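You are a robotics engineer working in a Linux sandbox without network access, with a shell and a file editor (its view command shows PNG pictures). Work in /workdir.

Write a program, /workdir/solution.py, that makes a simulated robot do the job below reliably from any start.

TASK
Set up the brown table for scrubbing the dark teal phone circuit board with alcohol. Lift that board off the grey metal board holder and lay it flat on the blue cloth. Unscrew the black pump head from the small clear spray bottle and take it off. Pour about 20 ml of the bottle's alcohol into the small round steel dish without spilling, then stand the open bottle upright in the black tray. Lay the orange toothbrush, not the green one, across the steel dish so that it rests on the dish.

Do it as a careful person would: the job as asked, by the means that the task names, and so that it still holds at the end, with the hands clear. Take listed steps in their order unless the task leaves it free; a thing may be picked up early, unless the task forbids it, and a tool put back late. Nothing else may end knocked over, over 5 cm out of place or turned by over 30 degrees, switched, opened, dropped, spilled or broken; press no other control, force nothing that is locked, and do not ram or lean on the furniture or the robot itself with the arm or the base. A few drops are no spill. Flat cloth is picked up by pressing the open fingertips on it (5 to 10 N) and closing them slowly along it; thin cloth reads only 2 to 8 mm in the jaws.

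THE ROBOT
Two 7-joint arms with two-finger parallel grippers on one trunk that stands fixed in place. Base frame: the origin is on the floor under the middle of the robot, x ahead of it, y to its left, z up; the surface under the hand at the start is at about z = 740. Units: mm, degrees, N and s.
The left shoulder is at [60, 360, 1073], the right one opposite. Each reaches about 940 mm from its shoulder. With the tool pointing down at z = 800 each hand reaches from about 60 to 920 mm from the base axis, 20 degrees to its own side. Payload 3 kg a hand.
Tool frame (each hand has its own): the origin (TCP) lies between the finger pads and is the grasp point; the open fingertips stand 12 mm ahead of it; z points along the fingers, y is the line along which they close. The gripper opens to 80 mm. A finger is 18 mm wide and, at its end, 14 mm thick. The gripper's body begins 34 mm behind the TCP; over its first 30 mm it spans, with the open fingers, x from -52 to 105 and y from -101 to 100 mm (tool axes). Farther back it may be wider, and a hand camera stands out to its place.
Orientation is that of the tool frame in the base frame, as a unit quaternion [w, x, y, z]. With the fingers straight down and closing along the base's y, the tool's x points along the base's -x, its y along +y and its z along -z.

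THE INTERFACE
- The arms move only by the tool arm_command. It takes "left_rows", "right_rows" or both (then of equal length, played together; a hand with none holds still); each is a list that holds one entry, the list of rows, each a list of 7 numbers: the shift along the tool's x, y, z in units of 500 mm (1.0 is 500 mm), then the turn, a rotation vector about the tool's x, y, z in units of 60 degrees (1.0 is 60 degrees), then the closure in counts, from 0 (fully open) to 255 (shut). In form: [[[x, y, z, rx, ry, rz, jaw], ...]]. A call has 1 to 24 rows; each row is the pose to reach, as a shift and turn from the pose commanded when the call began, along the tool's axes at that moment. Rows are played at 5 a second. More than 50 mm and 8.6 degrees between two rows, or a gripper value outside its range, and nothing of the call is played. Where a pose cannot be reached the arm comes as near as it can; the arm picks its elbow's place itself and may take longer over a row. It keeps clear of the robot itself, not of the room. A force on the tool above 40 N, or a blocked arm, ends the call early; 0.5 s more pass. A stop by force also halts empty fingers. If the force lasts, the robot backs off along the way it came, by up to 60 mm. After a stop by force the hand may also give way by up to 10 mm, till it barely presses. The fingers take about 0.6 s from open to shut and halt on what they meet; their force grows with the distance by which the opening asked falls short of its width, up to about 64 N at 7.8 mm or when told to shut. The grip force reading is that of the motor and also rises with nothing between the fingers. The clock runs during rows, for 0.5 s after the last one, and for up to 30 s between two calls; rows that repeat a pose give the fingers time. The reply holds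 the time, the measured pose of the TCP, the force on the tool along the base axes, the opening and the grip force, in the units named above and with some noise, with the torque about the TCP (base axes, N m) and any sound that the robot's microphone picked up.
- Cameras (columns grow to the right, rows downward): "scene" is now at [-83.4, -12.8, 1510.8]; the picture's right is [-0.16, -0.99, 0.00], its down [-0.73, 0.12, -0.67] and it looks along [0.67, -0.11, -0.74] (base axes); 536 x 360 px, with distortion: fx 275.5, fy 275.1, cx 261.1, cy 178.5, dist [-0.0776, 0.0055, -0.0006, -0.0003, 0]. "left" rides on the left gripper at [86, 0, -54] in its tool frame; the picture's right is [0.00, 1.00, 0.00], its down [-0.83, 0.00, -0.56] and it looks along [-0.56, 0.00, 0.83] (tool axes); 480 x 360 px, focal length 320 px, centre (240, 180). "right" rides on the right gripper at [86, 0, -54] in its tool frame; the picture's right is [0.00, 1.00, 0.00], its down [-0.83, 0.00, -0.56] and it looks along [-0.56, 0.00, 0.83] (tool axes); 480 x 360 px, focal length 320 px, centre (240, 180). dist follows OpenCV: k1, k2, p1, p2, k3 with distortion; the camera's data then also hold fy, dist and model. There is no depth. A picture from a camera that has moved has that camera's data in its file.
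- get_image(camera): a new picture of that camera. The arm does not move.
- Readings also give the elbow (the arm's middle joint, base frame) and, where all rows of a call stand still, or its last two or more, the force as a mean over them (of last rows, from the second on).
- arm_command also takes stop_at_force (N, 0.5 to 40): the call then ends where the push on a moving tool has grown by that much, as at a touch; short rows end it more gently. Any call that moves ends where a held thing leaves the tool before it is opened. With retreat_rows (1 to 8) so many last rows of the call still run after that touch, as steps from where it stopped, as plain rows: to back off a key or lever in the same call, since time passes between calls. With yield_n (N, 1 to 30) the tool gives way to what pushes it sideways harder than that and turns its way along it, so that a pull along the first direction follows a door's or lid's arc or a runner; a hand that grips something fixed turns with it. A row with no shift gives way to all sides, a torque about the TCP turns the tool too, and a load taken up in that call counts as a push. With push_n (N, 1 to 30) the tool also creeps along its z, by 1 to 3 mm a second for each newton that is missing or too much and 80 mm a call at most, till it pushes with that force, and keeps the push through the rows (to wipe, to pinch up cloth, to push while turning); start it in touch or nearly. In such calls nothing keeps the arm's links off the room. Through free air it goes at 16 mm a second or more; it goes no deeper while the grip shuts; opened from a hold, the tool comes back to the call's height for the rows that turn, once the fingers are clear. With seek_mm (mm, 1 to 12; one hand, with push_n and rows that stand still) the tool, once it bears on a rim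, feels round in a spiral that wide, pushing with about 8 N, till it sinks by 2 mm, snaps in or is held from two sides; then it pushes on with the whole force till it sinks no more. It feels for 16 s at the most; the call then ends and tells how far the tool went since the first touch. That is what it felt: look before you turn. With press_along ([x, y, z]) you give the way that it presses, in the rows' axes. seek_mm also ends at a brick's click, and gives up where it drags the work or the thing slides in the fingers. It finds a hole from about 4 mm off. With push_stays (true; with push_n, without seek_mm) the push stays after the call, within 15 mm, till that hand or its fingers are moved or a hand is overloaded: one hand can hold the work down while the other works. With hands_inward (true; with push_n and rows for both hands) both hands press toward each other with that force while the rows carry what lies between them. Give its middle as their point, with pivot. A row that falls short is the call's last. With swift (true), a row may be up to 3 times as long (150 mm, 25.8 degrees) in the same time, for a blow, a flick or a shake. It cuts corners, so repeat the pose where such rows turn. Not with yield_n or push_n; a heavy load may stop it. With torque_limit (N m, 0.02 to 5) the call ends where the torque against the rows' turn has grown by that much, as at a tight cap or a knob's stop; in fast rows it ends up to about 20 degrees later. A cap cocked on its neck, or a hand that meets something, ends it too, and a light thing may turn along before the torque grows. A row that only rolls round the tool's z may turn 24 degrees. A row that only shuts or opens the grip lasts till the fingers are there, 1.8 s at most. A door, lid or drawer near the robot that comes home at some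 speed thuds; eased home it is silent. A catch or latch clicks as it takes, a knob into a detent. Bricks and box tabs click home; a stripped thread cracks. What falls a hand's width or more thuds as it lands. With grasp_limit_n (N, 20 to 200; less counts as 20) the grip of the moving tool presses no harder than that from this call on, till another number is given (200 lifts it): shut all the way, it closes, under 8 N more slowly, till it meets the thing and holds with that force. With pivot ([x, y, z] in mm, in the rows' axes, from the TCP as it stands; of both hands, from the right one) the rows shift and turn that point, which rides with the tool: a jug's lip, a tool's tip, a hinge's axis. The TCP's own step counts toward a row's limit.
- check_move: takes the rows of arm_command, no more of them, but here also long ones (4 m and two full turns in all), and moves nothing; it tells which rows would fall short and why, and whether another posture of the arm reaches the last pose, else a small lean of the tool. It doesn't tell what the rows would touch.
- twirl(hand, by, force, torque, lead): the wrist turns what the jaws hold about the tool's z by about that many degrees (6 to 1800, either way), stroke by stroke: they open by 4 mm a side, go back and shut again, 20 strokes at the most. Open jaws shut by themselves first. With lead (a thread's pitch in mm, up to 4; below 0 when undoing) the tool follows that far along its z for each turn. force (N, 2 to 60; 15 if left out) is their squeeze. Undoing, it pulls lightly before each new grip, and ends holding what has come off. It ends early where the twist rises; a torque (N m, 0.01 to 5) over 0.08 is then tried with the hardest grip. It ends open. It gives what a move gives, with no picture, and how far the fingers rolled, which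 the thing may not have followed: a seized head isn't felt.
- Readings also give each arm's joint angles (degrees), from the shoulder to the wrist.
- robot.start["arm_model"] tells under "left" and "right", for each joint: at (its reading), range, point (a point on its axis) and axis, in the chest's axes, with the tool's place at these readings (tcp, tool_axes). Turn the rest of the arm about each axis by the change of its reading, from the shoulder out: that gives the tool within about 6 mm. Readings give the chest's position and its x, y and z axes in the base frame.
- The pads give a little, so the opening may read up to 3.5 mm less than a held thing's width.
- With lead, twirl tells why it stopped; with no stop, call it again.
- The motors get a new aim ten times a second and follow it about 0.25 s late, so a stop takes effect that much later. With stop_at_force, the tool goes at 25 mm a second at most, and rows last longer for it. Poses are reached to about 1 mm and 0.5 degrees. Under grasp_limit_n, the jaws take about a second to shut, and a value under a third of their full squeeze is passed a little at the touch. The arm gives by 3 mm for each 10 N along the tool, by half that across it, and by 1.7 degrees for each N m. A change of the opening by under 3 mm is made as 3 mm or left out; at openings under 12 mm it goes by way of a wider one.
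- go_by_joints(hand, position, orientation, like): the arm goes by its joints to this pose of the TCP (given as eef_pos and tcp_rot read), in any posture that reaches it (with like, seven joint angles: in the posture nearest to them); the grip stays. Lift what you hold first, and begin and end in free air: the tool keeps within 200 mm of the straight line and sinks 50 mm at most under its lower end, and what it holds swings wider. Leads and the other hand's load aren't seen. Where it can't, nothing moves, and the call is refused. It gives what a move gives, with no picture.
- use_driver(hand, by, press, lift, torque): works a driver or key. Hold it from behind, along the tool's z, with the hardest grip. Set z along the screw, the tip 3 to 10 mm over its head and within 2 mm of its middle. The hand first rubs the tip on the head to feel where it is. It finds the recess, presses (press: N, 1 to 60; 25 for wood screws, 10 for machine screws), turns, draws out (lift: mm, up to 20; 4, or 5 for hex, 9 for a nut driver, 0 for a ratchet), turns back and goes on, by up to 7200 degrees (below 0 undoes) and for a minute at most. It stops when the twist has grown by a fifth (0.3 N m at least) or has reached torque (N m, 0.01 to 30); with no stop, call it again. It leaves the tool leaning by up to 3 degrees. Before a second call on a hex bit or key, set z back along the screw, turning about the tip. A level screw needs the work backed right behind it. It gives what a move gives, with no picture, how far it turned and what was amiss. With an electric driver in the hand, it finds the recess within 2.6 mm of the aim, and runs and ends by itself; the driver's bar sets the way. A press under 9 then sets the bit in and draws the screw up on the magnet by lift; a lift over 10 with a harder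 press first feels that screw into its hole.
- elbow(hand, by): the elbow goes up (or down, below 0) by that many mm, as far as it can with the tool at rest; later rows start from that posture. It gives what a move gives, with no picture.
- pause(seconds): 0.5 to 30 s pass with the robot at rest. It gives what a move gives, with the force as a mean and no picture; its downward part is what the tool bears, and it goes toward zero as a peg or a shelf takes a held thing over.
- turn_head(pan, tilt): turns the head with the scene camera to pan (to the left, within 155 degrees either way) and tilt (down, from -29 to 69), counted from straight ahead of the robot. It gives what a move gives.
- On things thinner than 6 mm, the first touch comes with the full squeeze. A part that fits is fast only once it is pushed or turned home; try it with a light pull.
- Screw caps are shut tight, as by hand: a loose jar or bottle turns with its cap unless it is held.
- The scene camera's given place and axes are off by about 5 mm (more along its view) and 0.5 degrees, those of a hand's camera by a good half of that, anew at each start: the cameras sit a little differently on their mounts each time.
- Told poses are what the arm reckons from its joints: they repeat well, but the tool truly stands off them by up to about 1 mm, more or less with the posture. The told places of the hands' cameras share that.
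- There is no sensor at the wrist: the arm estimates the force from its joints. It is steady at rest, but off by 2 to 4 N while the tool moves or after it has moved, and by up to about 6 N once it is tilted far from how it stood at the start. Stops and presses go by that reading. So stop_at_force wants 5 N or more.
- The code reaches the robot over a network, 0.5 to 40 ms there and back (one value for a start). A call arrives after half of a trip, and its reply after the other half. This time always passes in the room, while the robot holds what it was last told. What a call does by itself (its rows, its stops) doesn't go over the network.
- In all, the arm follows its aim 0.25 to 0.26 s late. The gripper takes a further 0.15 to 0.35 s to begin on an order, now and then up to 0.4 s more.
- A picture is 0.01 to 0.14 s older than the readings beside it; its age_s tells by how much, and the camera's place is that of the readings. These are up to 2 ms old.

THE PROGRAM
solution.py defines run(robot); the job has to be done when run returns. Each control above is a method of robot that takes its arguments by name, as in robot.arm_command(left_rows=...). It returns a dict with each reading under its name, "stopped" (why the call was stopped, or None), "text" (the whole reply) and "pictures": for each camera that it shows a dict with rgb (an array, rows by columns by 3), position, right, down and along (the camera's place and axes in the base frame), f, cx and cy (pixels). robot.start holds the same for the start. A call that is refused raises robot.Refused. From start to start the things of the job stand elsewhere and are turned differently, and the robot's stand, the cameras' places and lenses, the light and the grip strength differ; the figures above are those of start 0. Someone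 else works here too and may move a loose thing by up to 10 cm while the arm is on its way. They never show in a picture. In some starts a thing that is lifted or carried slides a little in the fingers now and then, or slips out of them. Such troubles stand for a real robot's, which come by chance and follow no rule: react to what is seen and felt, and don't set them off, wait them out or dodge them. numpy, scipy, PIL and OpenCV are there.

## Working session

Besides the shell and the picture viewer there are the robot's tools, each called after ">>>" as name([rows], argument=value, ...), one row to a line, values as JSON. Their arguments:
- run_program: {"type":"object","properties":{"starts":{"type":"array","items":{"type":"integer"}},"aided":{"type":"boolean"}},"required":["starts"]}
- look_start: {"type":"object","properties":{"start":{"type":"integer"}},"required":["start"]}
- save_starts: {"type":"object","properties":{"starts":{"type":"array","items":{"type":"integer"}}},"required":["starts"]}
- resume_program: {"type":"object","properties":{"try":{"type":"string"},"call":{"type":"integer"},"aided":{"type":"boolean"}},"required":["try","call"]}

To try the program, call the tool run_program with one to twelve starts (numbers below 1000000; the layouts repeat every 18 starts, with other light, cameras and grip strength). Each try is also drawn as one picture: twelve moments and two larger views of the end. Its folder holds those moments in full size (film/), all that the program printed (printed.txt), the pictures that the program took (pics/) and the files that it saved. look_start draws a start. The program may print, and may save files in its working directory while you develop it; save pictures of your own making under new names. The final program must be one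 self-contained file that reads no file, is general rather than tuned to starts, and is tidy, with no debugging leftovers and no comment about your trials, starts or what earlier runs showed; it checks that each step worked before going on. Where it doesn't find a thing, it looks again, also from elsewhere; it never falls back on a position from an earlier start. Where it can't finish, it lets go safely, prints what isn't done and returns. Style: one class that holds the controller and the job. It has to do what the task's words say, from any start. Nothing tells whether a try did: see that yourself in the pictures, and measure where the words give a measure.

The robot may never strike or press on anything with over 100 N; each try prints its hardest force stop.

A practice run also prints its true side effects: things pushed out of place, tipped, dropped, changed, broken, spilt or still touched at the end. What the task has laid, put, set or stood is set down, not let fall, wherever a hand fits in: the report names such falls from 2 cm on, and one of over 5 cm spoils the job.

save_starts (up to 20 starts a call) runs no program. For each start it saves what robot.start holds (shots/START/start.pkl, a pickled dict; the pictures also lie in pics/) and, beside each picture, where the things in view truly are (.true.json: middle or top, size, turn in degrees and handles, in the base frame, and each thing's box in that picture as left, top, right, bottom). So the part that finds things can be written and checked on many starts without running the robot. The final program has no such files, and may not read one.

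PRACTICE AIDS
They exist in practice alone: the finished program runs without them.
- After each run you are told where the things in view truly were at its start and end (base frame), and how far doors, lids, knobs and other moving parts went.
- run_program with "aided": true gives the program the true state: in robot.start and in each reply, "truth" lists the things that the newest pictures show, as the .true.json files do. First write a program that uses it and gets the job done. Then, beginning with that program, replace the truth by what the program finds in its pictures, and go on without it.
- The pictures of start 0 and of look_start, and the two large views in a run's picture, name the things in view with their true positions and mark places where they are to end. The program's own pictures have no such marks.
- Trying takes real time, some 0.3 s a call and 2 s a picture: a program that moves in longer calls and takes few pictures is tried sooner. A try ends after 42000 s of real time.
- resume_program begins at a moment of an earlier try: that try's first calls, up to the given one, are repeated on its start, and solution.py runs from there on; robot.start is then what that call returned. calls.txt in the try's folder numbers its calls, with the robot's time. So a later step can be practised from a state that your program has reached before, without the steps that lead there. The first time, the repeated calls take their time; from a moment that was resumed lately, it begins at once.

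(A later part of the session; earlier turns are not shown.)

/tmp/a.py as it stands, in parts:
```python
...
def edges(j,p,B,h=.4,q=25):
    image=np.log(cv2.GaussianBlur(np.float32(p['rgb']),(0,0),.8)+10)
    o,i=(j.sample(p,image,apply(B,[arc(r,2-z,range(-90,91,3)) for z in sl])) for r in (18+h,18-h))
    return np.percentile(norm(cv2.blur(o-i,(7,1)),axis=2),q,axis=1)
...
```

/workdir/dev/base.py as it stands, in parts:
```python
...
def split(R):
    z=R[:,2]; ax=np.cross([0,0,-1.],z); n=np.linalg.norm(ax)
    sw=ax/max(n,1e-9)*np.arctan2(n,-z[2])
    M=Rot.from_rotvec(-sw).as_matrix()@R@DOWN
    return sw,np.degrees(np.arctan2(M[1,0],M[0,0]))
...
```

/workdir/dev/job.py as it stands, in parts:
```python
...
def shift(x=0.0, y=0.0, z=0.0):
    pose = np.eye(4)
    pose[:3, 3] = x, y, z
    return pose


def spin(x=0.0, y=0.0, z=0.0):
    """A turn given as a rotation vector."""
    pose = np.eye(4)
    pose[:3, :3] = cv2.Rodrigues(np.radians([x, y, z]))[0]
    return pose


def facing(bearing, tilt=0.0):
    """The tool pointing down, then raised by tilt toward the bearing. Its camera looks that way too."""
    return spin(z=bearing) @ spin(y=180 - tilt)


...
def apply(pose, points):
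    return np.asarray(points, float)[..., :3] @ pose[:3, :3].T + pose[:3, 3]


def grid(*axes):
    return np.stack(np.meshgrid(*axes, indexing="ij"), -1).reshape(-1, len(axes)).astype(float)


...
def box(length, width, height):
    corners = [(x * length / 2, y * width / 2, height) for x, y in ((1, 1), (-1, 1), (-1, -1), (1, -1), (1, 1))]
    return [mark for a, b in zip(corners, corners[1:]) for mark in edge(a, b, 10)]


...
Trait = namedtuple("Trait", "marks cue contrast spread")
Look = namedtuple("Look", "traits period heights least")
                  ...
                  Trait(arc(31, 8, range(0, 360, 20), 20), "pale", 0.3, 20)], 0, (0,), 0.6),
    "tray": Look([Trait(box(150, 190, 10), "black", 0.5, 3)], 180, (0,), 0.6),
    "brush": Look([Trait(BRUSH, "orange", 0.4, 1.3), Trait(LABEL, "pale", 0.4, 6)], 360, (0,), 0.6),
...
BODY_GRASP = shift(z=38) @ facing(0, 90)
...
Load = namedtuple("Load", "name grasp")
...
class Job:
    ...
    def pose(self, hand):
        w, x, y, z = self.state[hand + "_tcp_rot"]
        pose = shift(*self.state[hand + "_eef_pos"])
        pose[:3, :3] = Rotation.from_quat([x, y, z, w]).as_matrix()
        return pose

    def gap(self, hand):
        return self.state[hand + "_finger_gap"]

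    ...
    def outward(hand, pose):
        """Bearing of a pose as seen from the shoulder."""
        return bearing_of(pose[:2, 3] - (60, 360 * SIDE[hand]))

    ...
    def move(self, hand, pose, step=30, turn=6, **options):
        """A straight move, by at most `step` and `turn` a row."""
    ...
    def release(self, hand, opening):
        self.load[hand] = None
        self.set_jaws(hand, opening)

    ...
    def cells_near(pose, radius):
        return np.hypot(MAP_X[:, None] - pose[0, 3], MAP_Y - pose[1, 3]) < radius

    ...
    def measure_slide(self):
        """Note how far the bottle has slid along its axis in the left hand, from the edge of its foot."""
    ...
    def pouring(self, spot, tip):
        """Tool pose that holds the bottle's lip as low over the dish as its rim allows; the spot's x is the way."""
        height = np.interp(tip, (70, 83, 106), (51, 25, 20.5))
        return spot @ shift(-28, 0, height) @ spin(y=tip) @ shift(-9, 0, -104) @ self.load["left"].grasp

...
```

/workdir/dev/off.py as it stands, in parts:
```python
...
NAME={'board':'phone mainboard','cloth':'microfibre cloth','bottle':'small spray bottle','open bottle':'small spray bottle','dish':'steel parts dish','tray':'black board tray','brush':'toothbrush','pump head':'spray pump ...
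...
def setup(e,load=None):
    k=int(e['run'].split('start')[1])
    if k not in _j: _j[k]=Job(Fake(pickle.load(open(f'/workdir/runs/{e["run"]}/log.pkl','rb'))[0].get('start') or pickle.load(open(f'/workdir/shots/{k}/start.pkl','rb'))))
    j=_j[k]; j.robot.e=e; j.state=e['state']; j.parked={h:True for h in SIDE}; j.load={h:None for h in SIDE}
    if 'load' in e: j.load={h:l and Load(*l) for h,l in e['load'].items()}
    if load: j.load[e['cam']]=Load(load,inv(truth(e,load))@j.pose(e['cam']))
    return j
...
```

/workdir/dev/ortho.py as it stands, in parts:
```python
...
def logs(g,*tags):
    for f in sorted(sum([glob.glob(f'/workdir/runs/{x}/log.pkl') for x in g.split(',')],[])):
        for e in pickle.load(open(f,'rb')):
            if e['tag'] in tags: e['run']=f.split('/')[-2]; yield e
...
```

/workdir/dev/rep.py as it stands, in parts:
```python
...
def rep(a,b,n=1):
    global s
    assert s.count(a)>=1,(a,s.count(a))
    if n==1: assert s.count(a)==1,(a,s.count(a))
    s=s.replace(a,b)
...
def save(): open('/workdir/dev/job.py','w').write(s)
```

```bash
cd /workdir && sed -n 700,1100p dev/job.py; cat dev/hook.py dev/mk.sh dev/rep.py
```

```text
        grasp = shift(z=max(self.load["left"].grasp[2, 3] - 49, 0)) @ SHOULDER_GRASP
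        self.set_jaws("right", 56)
        self.travel("right", STANDBY["right"])
        self.move("right", shift(z=30) @ STATION @ grasp @ shift(z=-70))
        self.move("right", STATION @ grasp, step=10)
        self.grip("right", "bottle", grasp)
        self.release("left", 64)
        self.move("left", self.pose("left") @ shift(z=-140), step=15)

    def measure_slide(self):
        """Note how far the bottle has slid along its axis in the left hand, from the edge of its foot."""
        picture, bottle = self.look("left"), self.pose("left") @ inv(BODY_GRASP)
        image = np.log(cv2.GaussianBlur(np.float32(picture["rgb"]), (0, 0), 0.8) + 10)
        slides = np.arange(-6, 28, 0.25)
        outer, inner = (self.sample(picture, image, apply(bottle, [arc(r, 2 - z, range(-90, 91, 3)) for z in slides]))
                        for r in (18.4, 17.6))
        edges = np.percentile(norm(cv2.blur(outer - inner, (7, 1)), axis=2), 25, axis=1)
        grasp = shift(z=slides[edges.argmax()]) @ BODY_GRASP
        if abs(grasp[2, 3] - self.load["left"].grasp[2, 3]) > 3.5:
            self.load["left"] = Load("bottle", grasp)

    def hold_upright(self):
        """Bring the left hand's bottle to the station. Low over the table it has to lean, to keep the wrist up."""
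        home = STATION @ self.load["left"].grasp
        if self.pose("left")[2, 2] < -0.3:
            self.rise("left", home[2, 3])
            self.move("left", home @ spin(y=45), step=20, turn=4)
        self.move("left", home, step=20, turn=4)
        self.measure_slide()
        self.move("left", STATION @ self.load["left"].grasp, step=5)

    def unscrew(self):
        """Undo the pump head and leave it loose on the neck. False if it is off already."""
        grasp = STATION @ HEAD_GRASP
        if norm((self.pose("right") - grasp)[:3, 3]) > 30:
            self.set_jaws("right", 44)
            self.travel("right", STANDBY["right"])
            self.travel("right", shift(z=70) @ grasp)
            if self.confirm("bottle", self.look("right"), STATION @ shift(z=2), reach=8) is None:
                return False
        self.move("right", grasp, step=10)
        self.jaws["right"] = 255.0
        for _ in range(3):
            self.state = self.robot.twirl(hand="right", by=-720, force=40, lead=-3, torque=1.5)
            if "come off" in self.state["text"]:
                lift = self.pose("right")[2, 3] - grasp[2, 3]
                self.move("right", shift(z=min(5 - lift, 0)) @ self.pose("right"), step=1, stop_at_force=5)
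                self.release("right", 44)
                return True
        raise RuntimeError("the pump head does not come off its thread")

    def draw_head(self):
        """Take the loose pump head from the side, so that it can be laid flat, and draw its tube out."""
        grasp = STATION @ COLLAR_GRASP
        self.rise("right", 1040)
        self.move("right", shift(STATION[0, 3], STATION[1, 3] - 200, 1030) @ facing(-60))
        self.move("right", grasp @ shift(z=-150))
        self.hold_upright()
        self.move("right", grasp, step=15)
        self.grip("right", "pump head", COLLAR_GRASP)
        if self.move("right", shift(z=15) @ grasp, step=4, stop_at_force=15):
            self.release("right", 44)
            raise RuntimeError("the pump head is still caught on its thread")
        self.move("right", shift(z=130) @ grasp, step=15)
        self.move("right", shift(z=130) @ grasp @ shift(z=-120), step=20)

    def pouring(self, spot, tip):
        """Tool pose that holds the bottle's lip as low over the dish as its rim allows; the spot's x is the way."""
        height = np.interp(tip, (70, 83, 106), (51, 25, 20.5))
        return spot @ shift(-28, 0, height) @ spin(y=tip) @ shift(-9, 0, -104) @ self.load["left"].grasp

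    def tip_bottle(self):
        """Tip the bottle over the dish once, as far as leaves in it what has to stay."""
        tip = np.interp(self.full_level - (WANTED_ML + 0.5) / ML_PER_MM, *LEVEL_AND_TIP)
        if self.pose("left")[2, 2] > -0.3:
            self.move("left", self.pose("left") @ spin(y=55), turn=4)
        for _ in range(4):
            dish = self.locate("left", "dish")
            ways = [(abs(way + 100) / 20, [self.pouring(dish @ spin(z=way), angle) for angle in (70, tip)])
                    for way in range(-180, 31, 15)]
            chosen = self.choose("left", ways, ("dish", dish))
            if not chosen:
                raise RuntimeError("the dish is out of reach")
            way = spin(z=heading_of(chosen[0]))
            self.move("left", dish @ way @ facing(0, 35) @ shift(28, 0, -160), step=20, turn=4)
            dish = self.confirm("dish", self.look("left"), dish)
            if dish is None:
                continue
            self.move("left", shift(z=40) @ self.pouring(dish @ way, 70) @ spin(y=-8), step=15, turn=3)
            self.move("left", shift(z=12) @ self.pouring(dish @ way, 70), step=10, turn=2)
            if self.has_moved("dish", dish):
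                self.rise("left", 890)
                continue
            self.measure_slide()
            self.move("left", self.pouring(dish @ way, 70), step=6)
            self.level = None
            try:
                self.play("left", [self.pouring(dish @ way, a) for a in [*np.arange(tip, 70, -8)[::-1]] + [tip] * 3])
            finally:
                if self.load["left"]:
                    reached = 90 + np.degrees(np.arcsin(self.pose("left")[2, 0]))
                    self.play("left", [self.pouring(dish @ way, a) for a in [*np.arange(reached - 6, 70, -6), 70]])
            self.wait(2)
            self.move("left", shift(z=90) @ self.pose("left") @ spin(y=-20), step=15, turn=4)
            return
        raise RuntimeError("the dish is not where it was seen")

    def has_moved(self, name, pose):
        """Whether the head camera shows a thing near this pose, but no longer at it."""
        picture = self.look("scene")
        if self.confirm(name, picture, pose, reach=16) is not None:
            return False
        return self.accept(name, self.search(name, picture, self.cells_near(pose, 130) & self.bare)) is not None

    # ---- The steps

    def board_is_laid(self):
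        board, cloth = self.locate("left", "board"), self.locate("left", "cloth")
        return board[2, 3] < TABLE + 12 and np.abs(apply(inv(cloth) @ board, CARGO["board"].points)).max() < 100

    def lay_board(self):
        if not self.load["left"]:
            self.survey()
            if "board" in self.known and self.board_is_laid():
                return
            grasps = [(0, shift(-3, 0, -5) @ facing(turn, 15) @ shift(z=-12)) for turn in (0, 180)]
            self.pick("left", "board", grasps, 62, (50,))
        grasp = self.load["left"].grasp
        places = [(np.hypot(x, y) / 2, shift(x, y, 18.5 - grasp[2, 3]) @ spin(z=turn) @ grasp)
                  for x, y, turn in grid(range(-24, 25, 12), range(-24, 25, 12), range(0, 360, 30))]
        self.known["board"] = self.set_down("left", self.approach("left", "cloth", places, (90,)))
        if not self.board_is_laid():
            raise RuntimeError("the board does not lie on the cloth")

    def open_bottle(self):
        if not self.load["left"]:
            if not self.load["right"]:
                self.survey()
                self.pick("right", "bottle", [(0, spin(z=-100) @ HEAD_GRASP)], 60, (60, 20), width=24)
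                self.load["right"] = Load("bottle", HEAD_GRASP)
            self.full_level = self.level = self.read_level(48, 76)
            self.pass_left()
        if not self.load["right"]:
            self.hold_upright()
            if self.unscrew():
                self.draw_head()
        if self.load["right"]:
            self.move("left", shift(-20, 260, 30) @ STATION @ self.load["left"].grasp, step=20)
            self.put_aside("right")
        self.park("right")

    def poured(self):
        return (self.full_level - self.level) * ML_PER_MM

    def pour(self):
        for _ in range(3):
            if not self.load["left"] and not self.load["right"]:
                raise RuntimeError("the bottle is no longer held")
            if self.level is None:
                if self.load["left"]:
                    self.pass_right()
                self.level = self.read_level(self.full_level - WANTED_ML / ML_PER_MM, min(self.full_level + 3, 59))
            if self.poured() > 0.85 * WANTED_ML:
                return
            if not self.load["left"]:
                self.pass_left()
                self.move("right", self.pose("right") @ shift(z=-70), step=12)
                self.park("right")
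            self.tip_bottle()
        raise RuntimeError("too little alcohol has run out")

    def stand_bottle(self):
        if self.load["right"]:
            self.park("left")
            places = [(np.hypot(x, y) / 6, shift(x, y, 1) @ spin(z=turn) @ self.load["right"].grasp)
                      for x, y, turn in grid((-28, 0, 28), (-45, -22, 0, 22, 45), range(0, 360, 30))]
            self.set_down("right", self.approach("right", "tray", places, (40,)))
        else:
            self.locate("right", "tray")
        floor = self.footprint(apply(self.known["tray"], grid((-55, 55), (-75, 75), [0])), 0)
        bottle = self.accept("open bottle", self.search("open bottle", self.look("right"), floor))
        if bottle is None:
            raise RuntimeError("the bottle is not seen standing in the tray")
        self.known["open bottle"] = bottle

    def brush_is_laid(self):
        """Whether the dish shows under the brush's middle. It is partly hidden there, so less of it will do."""
        middle = self.locate("right", "brush") @ shift(x=-12)
        fits = self.search("dish", self.look("right"), self.cells_near(middle, 16))
        return any(score > 0.7 * LOOKS["dish"].least for score, _ in fits)

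    def lay_brush(self):
        if not self.load["right"]:
            self.survey()
            self.tall |= self.cells_near(self.known["open bottle"], 22)
            if "brush" in self.known and self.brush_is_laid():
                return
            dish = shift(z=26) @ self.known["dish"]
            tilts = [tilt for tilt in (0, 20, -20, -35)
                     if any(self.posture("right", dish @ facing(turn, tilt))[1] > 12 for turn in range(0, 360, 30))]
            grasps = [(abs(x + 12) / 3 + abs(tilt), shift(x, 0, 1 + abs(tilt) / 7) @ facing(turn, tilt) @ shift(z=-12))
                      for x, turn, tilt in grid((-27, -12, 3), (0, 180), tilts)]
            self.pick("right", "brush", grasps, 34, (65, 16))
        across = shift(z=12.5) @ spin(y=-6) @ shift(x=12) @ self.load["right"].grasp
        places = [(0, spin(z=turn) @ across) for turn in range(0, 360, 15)]
        self.known["brush"] = self.set_down("right", self.approach("right", "dish", places, ()))
        if not self.brush_is_laid():
            raise RuntimeError("the toothbrush does not lie across the dish")

    # ---- The job

    def recover(self):
        """After a trouble, take empty hands out of the way and lift those that hold something."""
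        for hand in ("right", "left"):
            if not self.load[hand] and not self.parked[hand]:
                if self.jaws[hand] == 255:
                    self.release(hand, self.gap(hand) + 16)
                tool = self.pose(hand)
                if tool[2, 3] < 990:
                    self.move(hand, tool @ shift(z=-60 if tool[2, 2] < -0.7 else -140), step=12)
                self.park(hand)
        for hand in SIDE:
            if self.load[hand]:
                self.rise(hand, 885)

    def let_go(self):
        if self.load["right"]:
            self.put_aside("right")
        if self.load["left"] and self.load["left"].name == "bottle":
            self.park("right")
            self.pass_right()
            self.park("left")
            self.put_aside("right")
        if self.load["left"]:
            self.put_aside("left")

    def attempt(self, action, tries):
        for _ in range(tries):
            try:
                action()
                return True
            except (RuntimeError, self.robot.Refused) as trouble:
                print(f"Trouble: {trouble}.")
            if action != self.recover:
                self.attempt(self.recover, 2)
        return False

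    def run(self):
        steps = [(self.lay_board, "laying the board on the cloth"), (self.open_bottle, "taking the pump head off"),
                 (self.pour, "pouring the alcohol"), (self.stand_bottle, "standing the bottle in the tray"),
                 (self.lay_brush, "laying the toothbrush across the dish")]
        while steps and self.attempt(steps[0][0], 6):
            steps.pop(0)
        self.attempt(self.let_go, 3)
        self.attempt(self.recover, 2)
        if steps:
            print("Not done: " + "; ".join(text for _, text in steps) + ".")
        else:
            print(f"Done; about {self.poured():.0f} ml are in the dish.")


def run(robot):
    Job(robot).run()


# ---- development hook
import pickle, sys, time
_NAME={'board':'phone mainboard','cloth':'microfibre cloth','bottle':'small spray bottle','open bottle':'small spray bottle','dish':'steel parts dish','tray':'black board tray','brush':'toothbrush','pump head':'spray pump head'}
_DZ={'board':.5,'cloth':3,'bottle':52,'open bottle':52,'dish':9,'tray':4,'brush':8,'pump head':60}
class Dev(Job):
    def __init__(s,robot):
        s.truth={}; s.log=[]; s.lines=[]; s.tag=''; s.rel={}; s.seen={}; s.worst={}; s.trace=[]; super().__init__(robot)
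    def __setattr__(s,k,v):
        object.__setattr__(s,k,v)
        if k=='state':
            s.trace.append({a:b for a,b in v.items() if a not in('pictures','truth','arm_model')})
            st=v.get('stopped')
            if st and 'as much as was asked' not in st and 'come off' not in st: s.say('STOP '+st[:150],True)
    def say(s,t,loud=False):
        t=f"[{s.state['t']:.0f}] {t}"; s.lines.append(t)
        if loud: print(t)
    def tp(s,n):
        t=s.truth.get(_NAME[n])
        if t: return shift(*t.get('centre',t.get('top')))@spin(z=t.get('yaw') or 0)@shift(z=-_DZ[n])
    def look(s,camera):
        real=s.robot; box={}
        class P:
            def get_image(_,camera): box['r']=real.get_image(camera=camera); return box['r']
        s.robot=P()
        try: pic=super().look(camera)
        finally: s.robot=real
        for t in box['r'].get('truth') or []:
            if t['name']=='toothbrush' and t['centre'][0]>780 and t['centre'][1]>200: continue
            s.truth[t['name']]=t
            for n in ('board','bottle','pump head','brush','dish','tray','cloth'):
                if _NAME[n]!=t['name']: continue
                c=np.array(t.get('centre',t.get('top')),float); h=[h for h,l in s.load.items() if l and l.name==n]
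                if h:
                    d=apply(s.load[h[0]].grasp@inv(s.pose(h[0])),c)-[0,0,_DZ[n]]; s.seen.pop(n,None)
                    o=s.rel.get((n,h[0]),np.zeros(3))
                    if norm(d-o)>3: s.rel[n,h[0]]=d; s.say(f"inhand {n} {h[0]} off {np.round(d).astype(int).tolist()} tilt {t.get('tilt')}",True)
                elif n!='pump head':
                    if n in s.seen and norm(c-s.seen[n])>4: s.say(f"MOVED {n} {np.int_(c-s.seen[n]).tolist()}",True)
                    s.seen[n]=c
        f=sys._getframe(1); s.tag=f.f_code.co_name+':'+str(f.f_locals.get('name',''))
        s.log.append(dict(tag=s.tag,cam=camera,pic=box['r']['pictures'][camera],state=s.trace[-1],truth=dict(s.truth),load={h:l and tuple(l) for h,l in s.load.items()}))
        s.say(f"look {len(s.log)-1} {camera} {s.tag} L{np.int_(s.pose('left')[:3,3])} R{np.int_(s.pose('right')[:3,3])}")
        return pic
    def accept(s,name,fits):
        r=Job.accept(name,fits); t=s.tp(name); txt='none'
        if fits:
            txt=f"{fits[0][0]:.2f} at {np.int_(fits[0][1][:3,3])}"
            if t is not None: txt+=f" err {np.round((fits[0][1]-t)[:3,3]).astype(int).tolist()}"
            if r is not None: s.worst[name]=min(s.worst.get(name,1),fits[0][0])
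        bad=r is None or (t is not None and s.log[-1]['cam']!='scene' and norm((r-t)[:2,3])>(22 if name in('cloth','tray','open bottle') or name=='brush' and t[2,3]>748 else 5.5))
        s.say(f"  {name} #{len(s.log)-1} {'ok' if r is not None else 'REJ'} {txt}",bad); return r
    def find_foot(s,p):
        r=super().find_foot(p); t=s.tp('bottle')
        s.say(f"  foot {None if r is None else np.round((inv(STATION)@r)[1:3,3],1)} true {None if t is None else np.round((inv(STATION)@t)[:3,3],1)}",r is None); return r
    def find_surface(s,p,f,h):
        r=super().find_surface(p,f,h); s.say(f"  level {r}",r is None); return r
    def play(s,hand,poses,**o):
        n=sys._getframe(1).f_code.co_name
        try: return super().play(hand,poses,**o)
        finally:
            m=inv(poses[-1])@s.pose(hand); s.say(f"    {hand[0]} {sys._getframe(2).f_code.co_name} {np.int_(poses[-1][:3,3])} e{norm(m[:3,3]):.1f}/{norm(turn_of(m)):.1f} j{np.int_(s.state[hand+'_joint angles'])} g{s.gap(hand)} {'touch' if s.state['stopped'] else ''}")
            if n=='tip_bottle' and len(poses)>2 and np.allclose(poses[-1],poses[-2]):
                s.tips=getattr(s,'tips',[])+[round(90+float(np.degrees(np.arcsin(s.pose('left')[2,0]))),1)]
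    def measure_slide(s):
        a=s.load['left'].grasp[2,3]; super().measure_slide(); b=s.load['left'].grasp[2,3]; t=s.tp('bottle')
        c=s.truth.get(_NAME['bottle']); t=None if c is None else round(52-apply(inv(s.pose('left')@inv(shift(z=-38)@BODY_GRASP)),c['centre'])[2],1)
        s.say(f"  slide {a} -> {b} true {t}",a!=b or (t is not None and abs(t-b)>4))
    def set_down(s,hand,pose):
        n=s.load[hand].name; r=super().set_down(hand,pose); s.seen.pop(n,None); return r
    def run(s):
        try: super().run()
        finally:
            print('# t',s.state['t'],'levels',s.full_level,s.level,'tips',getattr(s,'tips',None),'least',{k[:4]:round(float(v),2) for k,v in s.worst.items()})
            open('trace.txt','w').write('\n'.join(s.lines)+'\n')
            if s.log: s.log[0]['start']=s.robot.start
            pickle.dump(s.log,open('log.pkl','wb')); pickle.dump(s.trace,open('states.pkl','wb'))
def run(robot):
    Dev(robot).run()
#!/bin/sh
cd /workdir; cat dev/job.py dev/hook.py $1 > solution.py; python3 -m pyflakes dev/job.py 2>/dev/null; python3 -c "import ast;ast.parse(open('solution.py').read())"
s=open('/workdir/dev/job.py').read()
def rep(a,b,n=1):
    global s
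    assert s.count(a)>=1,(a,s.count(a))
    if n==1: assert s.count(a)==1,(a,s.count(a))
    s=s.replace(a,b)
def between(a,b,new):
    global s
    i=s.index(a); k=s.index(b,i); s=s[:i]+new+s[k:]
def save(): open('/workdir/dev/job.py','w').write(s)
```

```bash
cd /workdir && cat dev/t6.py dev/off.py dev/res.py; ls; ls runs 2>/dev/null | tail -30
```

```text
exec(open('/workdir/dev/off.py').read())
S=[]
for runs,tags in (('012*,013*',('dish_left','dish_left2')),('019*,020*,025*,027*,028*,029*',('locate:dish','tip_bottle:','measure_slide:'))):
    for e in logs(runs,*tags):
        if e['cam']!='left' or e['state']['left_finger_gap']>40: continue
        j=setup(e); j.load['left']=None; p=j.look('left'); B=j.pose('left')@inv(BODY_GRASP)
        d=apply(inv(B),e['truth'][NAME['bottle']]['centre'])-[0,0,52]; S.append((e['run'],j,p,B,d))
ds=np.arange(-26,8,.25)
def curve(j,p,B,R,z0,h=.4,c=.05,A=80):
    a=np.radians(np.arange(-A,A+1,4)); img=np.log(cv2.GaussianBlur(np.float32(p['rgb']),(0,0),.8).mean(2)+10)
    def ring(r): return j.sample(p,img,apply(B,np.stack(np.broadcast_arrays(r*np.cos(a),r*np.sin(a),z0+ds[:,None]),-1)))
    return np.tanh(np.abs(ring(R+h)-ring(R-h))/c).mean(1)
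if __name__=='__main__':
    for R,z0 in ((19,2),(18.5,2),(18,1),(17.5,0),(18,2)):
        r=[]
        for run,j,p,B,d in S:
            s=curve(j,p,B,R,z0); k=s.argmax(); r.append((ds[k]-d[2],s[k],s[ds<ds[k]-3].max() if k>13 else 0))
        r=np.array(r); print(R,z0,len(r),np.round(np.percentile(r[:,0],[0,10,50,90,100]),1),np.round(np.percentile(r[:,1],[0,50]),2),np.round(np.percentile(r[:,2],[50,100]),2))
    import matplotlib; matplotlib.use('Agg'); import matplotlib.pyplot as P
    P.figure(figsize=(9,4))
    for run,j,p,B,d in S: P.plot(ds-d[2],curve(j,p,B,18.5,2),lw=.6)
    P.savefig('/tmp/o.png')
exec(open('/workdir/dev/ortho.py').read())
import importlib,sys,time
sys.path.insert(0,'/workdir/dev')
import job as J
from job import *
NAME={'board':'phone mainboard','cloth':'microfibre cloth','bottle':'small spray bottle','open bottle':'small spray bottle','dish':'steel parts dish','tray':'black board tray','brush':'toothbrush','pump head':'spray pump head'}
class Fake:
    def __init__(s,start): s.start=start
    def get_image(s,camera): return {'pictures':{camera:s.e['pic']}}
    def turn_head(s,**k): return s.e['state']
_j={}
def setup(e,load=None):
    k=int(e['run'].split('start')[1])
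    if k not in _j: _j[k]=Job(Fake(pickle.load(open(f'/workdir/runs/{e["run"]}/log.pkl','rb'))[0].get('start') or pickle.load(open(f'/workdir/shots/{k}/start.pkl','rb'))))
    j=_j[k]; j.robot.e=e; j.state=e['state']; j.parked={h:True for h in SIDE}; j.load={h:None for h in SIDE}
    if 'load' in e: j.load={h:l and Load(*l) for h,l in e['load'].items()}
    if load: j.load[e['cam']]=Load(load,inv(truth(e,load))@j.pose(e['cam']))
    return j
def truth(e,n):
    t=e['truth'][NAME[n]]; c=np.array(t.get('centre',t.get('top')),float)
    c[2]-={'board':.5,'cloth':3,'bottle':52,'open bottle':52,'dish':9,'tray':4,'brush':8}[n]
    return shift(*c)@spin(z=t.get('yaw') or 0)
def err(e,n,f):
    if not f: return 'none'
    t=truth(e,n); p=f[0][1]; d=(p-t)[:3,3]; per=LOOKS[n].period
    dy=(bearing_of(p[:2,0])-bearing_of(t[:2,0])+per/2)%per-per/2 if per else 0
    riv=max([s for s,q in f if norm((q-p)[:3,3])>18 or (per==360 and norm(turn_of(inv(p)@q))>40)]+[0])
    return f"{d[0]:.0f},{d[1]:.0f}"+(f",z{d[2]:.0f}" if abs(d[2])>4 else '')+(f",a{dy:.0f}" if per else '')+f"({f[0][0]:.2f}/{riv:.2f})"
def ev(n,runs,*tags,load=None):
    for tag in tags:
        out=[];t0=time.time()
        for e in logs(runs,tag):
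            j=setup(e,load); p=j.look(e['cam']); out.append(err(e,n,j.search(n,p,j.cells_near(truth(e,n),150))))
        print(n,tag,' '.join(out),f'{(time.time()-t0)/max(len(out),1):.1f}s')
def neg(n,runs,skip=()):
    out=[]
    for f in sorted(sum([glob.glob(f'/workdir/runs/{x}/log.pkl') for x in runs.split(',')],[])):
        for e in pickle.load(open(f,'rb')):
            e['run']=f.split('/')[-2]
            if e['cam']=='scene' or NAME[n] not in e['truth']: continue
            j=setup(e); T=j.pose(e['cam'])
            if not 870<T[2,3]<1010 or T[2,2]>-.75: continue
            p=j.look(e['cam']); c=np.array(p['position'])+np.array(p['along'])*(p['position'][2]-TABLE)/-p['along'][2]
            cells=j.cells_near(shift(*c),150)&~j.cells_near(truth(e,n),dict(cloth=230,tray=220,brush=190,board=130).get(n,90))
            if cells.any():
                ft=j.search(n,p,cells)
                if ft: out.append((round(float(ft[0][0]),2),e['run'][-1]+e['tag']))
    print('NEG',n,len(out),sorted(out)[::-1][:6])
def conf(n,runs,*tags,load=None,off=(0,0)):
    for tag in tags:
        out=[]
        for e in logs(runs,tag):
            held=load and norm(truth(e,load)[:3,3]-e['state'][e['cam']+'_eef_pos'])<90 and e['state'][e['cam']+'_finger_gap']>4
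            j=setup(e,load if held else None); p=j.look(e['cam']); j.accept=lambda n,f:f
            out.append(err(e,n,j.confirm(n,p,shift(*off)@truth(e,n)))); del j.accept
        print('conf',n,tag,off,' '.join(out))

# ---- resume support
class Resumed:
    def __init__(s,robot,run):
        s.r=robot; s.start=dict(pickle.load(open(f'/workdir/runs/{run}/log.pkl','rb'))[0]['start']); s.now=robot.start
    def __getattr__(s,k): return getattr(s.r,k)
def resumed(robot,run):
    p=Resumed(robot,run); j=Dev(p); j.state=robot.pause(seconds=0.5)
    log=pickle.load(open(f'/workdir/runs/{run}/log.pkl','rb'))
    e=[e for e in log if e['state']['t']<=j.state['t']][-1]
    j.truth=dict(e['truth']); j.load={h:l and Load(*l) for h,l in e['load'].items()}
    for h in SIDE:
        j.jaws[h]=255.0 if j.load[h] else 255*(1-j.gap(h)/80); j.parked[h]=j.pose(h)[2,3]>1090
    sv=[x for x in log if x['tag'].startswith('survey') and x['state']['t']<=j.state['t']][-1]
    pic=dict(sv['pic']); pic['hidden']=np.zeros(pic['rgb'].shape[:2],np.uint8)
    j.overview=pic; j.look=lambda c:pic; j.park=lambda h:None; j.survey(); del j.look,j.park
    return j
dev
pics
runs
shots
solution.py
start0
013_start2
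013_start3
013_start4
013_start5
013_start6
013_start7
014_start3
015_start5
016_start3
017_start4
019_start8
020_start10
020_start11
020_start8
020_start9
021_start8
022_start8
023_start8
024_start8
025_start12
025_start13
025_start14
025_start7
025_start9
026_start9
027_start12
027_start15
027_start16
027_start17
027_start9
```

```bash
cd /workdir && cat > /tmp/p1.py <<'EOF'
exec(open('/workdir/dev/rep.py').read())
rep('''            ways = [(abs(way + 100) / 20, [self.pouring(dish @ spin(z=way), angle) for angle in (70, tip)])
                    for way in range(-180, 31, 15)]
''','''            outward = self.outward("left", dish)
            ways = [(abs(way + 75) / 10, [self.pouring(dish @ spin(z=outward + way), angle) for angle in (70, tip)])
                    for way in range(-150, -49, 10)]
''')
rep('''        """Note how far the bottle has slid along its axis in the left hand, from the edge of its foot."""''',
'''        """Note how far the bottle has slid along its axis in the left hand, from the outermost edge of its foot."""''')
rep('''        slides = np.arange(-6, 28, 0.25)
''','''        slides = np.arange(-2, 34, 0.25)
''')
rep('''        grasp = shift(z=slides[edges.argmax()]) @ BODY_GRASP
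''','''        scores = [edges[k] / (edges[k + 12:k + 36].max() + 0.008) for k in range(len(edges) - 24)]
        grasp = shift(z=slides[np.argmax(scores)]) @ BODY_GRASP
''')
rep('''"tray": Look([Trait(box(150, 190, 10), "black", 0.5, 3)], 180, (0,), 0.6),''','''"tray": Look([Trait(box(150, 190, 10), "black", 0.5, 3)], 180, (0,), 0.56),''')
save()
EOF
python3 /tmp/p1.py
cat > /tmp/t.py <<'EOF'
exec(open('/workdir/dev/t6.py').read().split('ds=np.arange')[0])
r=[]
for run,j,p,B,d in S:
    j.load['left']=Load('bottle',shift(z=-100)); j.look=lambda c,p=p:p
    st=None
print(len(S))
EOF
cat > /tmp/t.py <<'EOF'
exec(open('/workdir/dev/off.py').read())
out=[]
for runs,tags in (('012*,013*',('dish_left','dish_left2')),('019*,020*,025*,027*',('locate:dish','tip_bottle:','measure_slide:'))):
    for e in logs(runs,*tags):
        if e['cam']!='left' or e['state']['left_finger_gap']>40: continue
        j=setup(e); j.load['left']=Load('bottle',shift(z=-100)@BODY_GRASP); B=j.pose('left')@inv(BODY_GRASP)
        d=apply(inv(B),e['truth'][NAME['bottle']]['centre'])-[0,0,52]
        j.measure_slide(); out.append((round(j.load['left'].grasp[2,3]-38+d[2],1),e['run'],e['tag']))
out.sort(); print(len(out),out[:5],out[-5:],np.median([o[0] for o in out]))
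EOF
python3 /tmp/t.py
```

```text
63 [(np.float64(-2.4), '020_start10', 'locate:dish'), (np.float64(-1.9), '020_start10', 'tip_bottle:'), (np.float64(-1.8), '013_start5', 'dish_left'), (np.float64(-1.8), '013_start5', 'dish_left2'), (np.float64(-1.8), '027_start12', 'measure_slide:')] [(np.float64(1.4), '020_start11', 'locate:dish'), (np.float64(1.6), '012_start1', 'dish_left2'), (np.float64(2.4), '013_start6', 'dish_left'), (np.float64(2.6), '013_start6', 'dish_left2'), (np.float64(3.8), '027_start17', 'locate:dish')] -0.4
```

```bash
cd /workdir && cat > /tmp/p1.py <<'EOF'
exec(open('/workdir/dev/rep.py').read())
rep('''            grasps = [(abs(x + 12) / 3 + abs(tilt), shift(x, 0, 1 + abs(tilt) / 7) @ facing(turn, tilt) @ shift(z=-12))
                      for x, turn, tilt in grid((-27, -12, 3), (0, 180), tilts)]
''','''            grasps = [(abs(x + 12) / 2 + abs(tilt), shift(x, 0, 1 + abs(tilt) / 7) @ facing(turn, tilt) @ shift(z=-12))
                      for x, turn, tilt in grid((-22, -12, 0), (0, 180), tilts)]
''')
rep('''        across = shift(z=12.5) @ spin(y=-6) @ shift(x=12) @ self.load["right"].grasp
''','''        grasp = self.load["right"].grasp
        across = shift(z=12.5) @ spin(y=-6) @ shift(x=-apply(grasp, (0, 0, 8))[0]) @ grasp
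''')
rep('''self.cells_near(middle, 16))''','''self.cells_near(middle, 20))''')
rep('''        self.release(hand, self.gap(hand) + 16)
        self.move(hand, self.pose(hand) @ shift(z=-60), step=12)''','''        self.release(hand, self.gap(hand) + 13)
        self.move(hand, self.pose(hand) @ shift(z=-60), step=12)''')
save()
EOF
python3 /tmp/p1.py && dev/mk.sh
```

```text
(no output)
```

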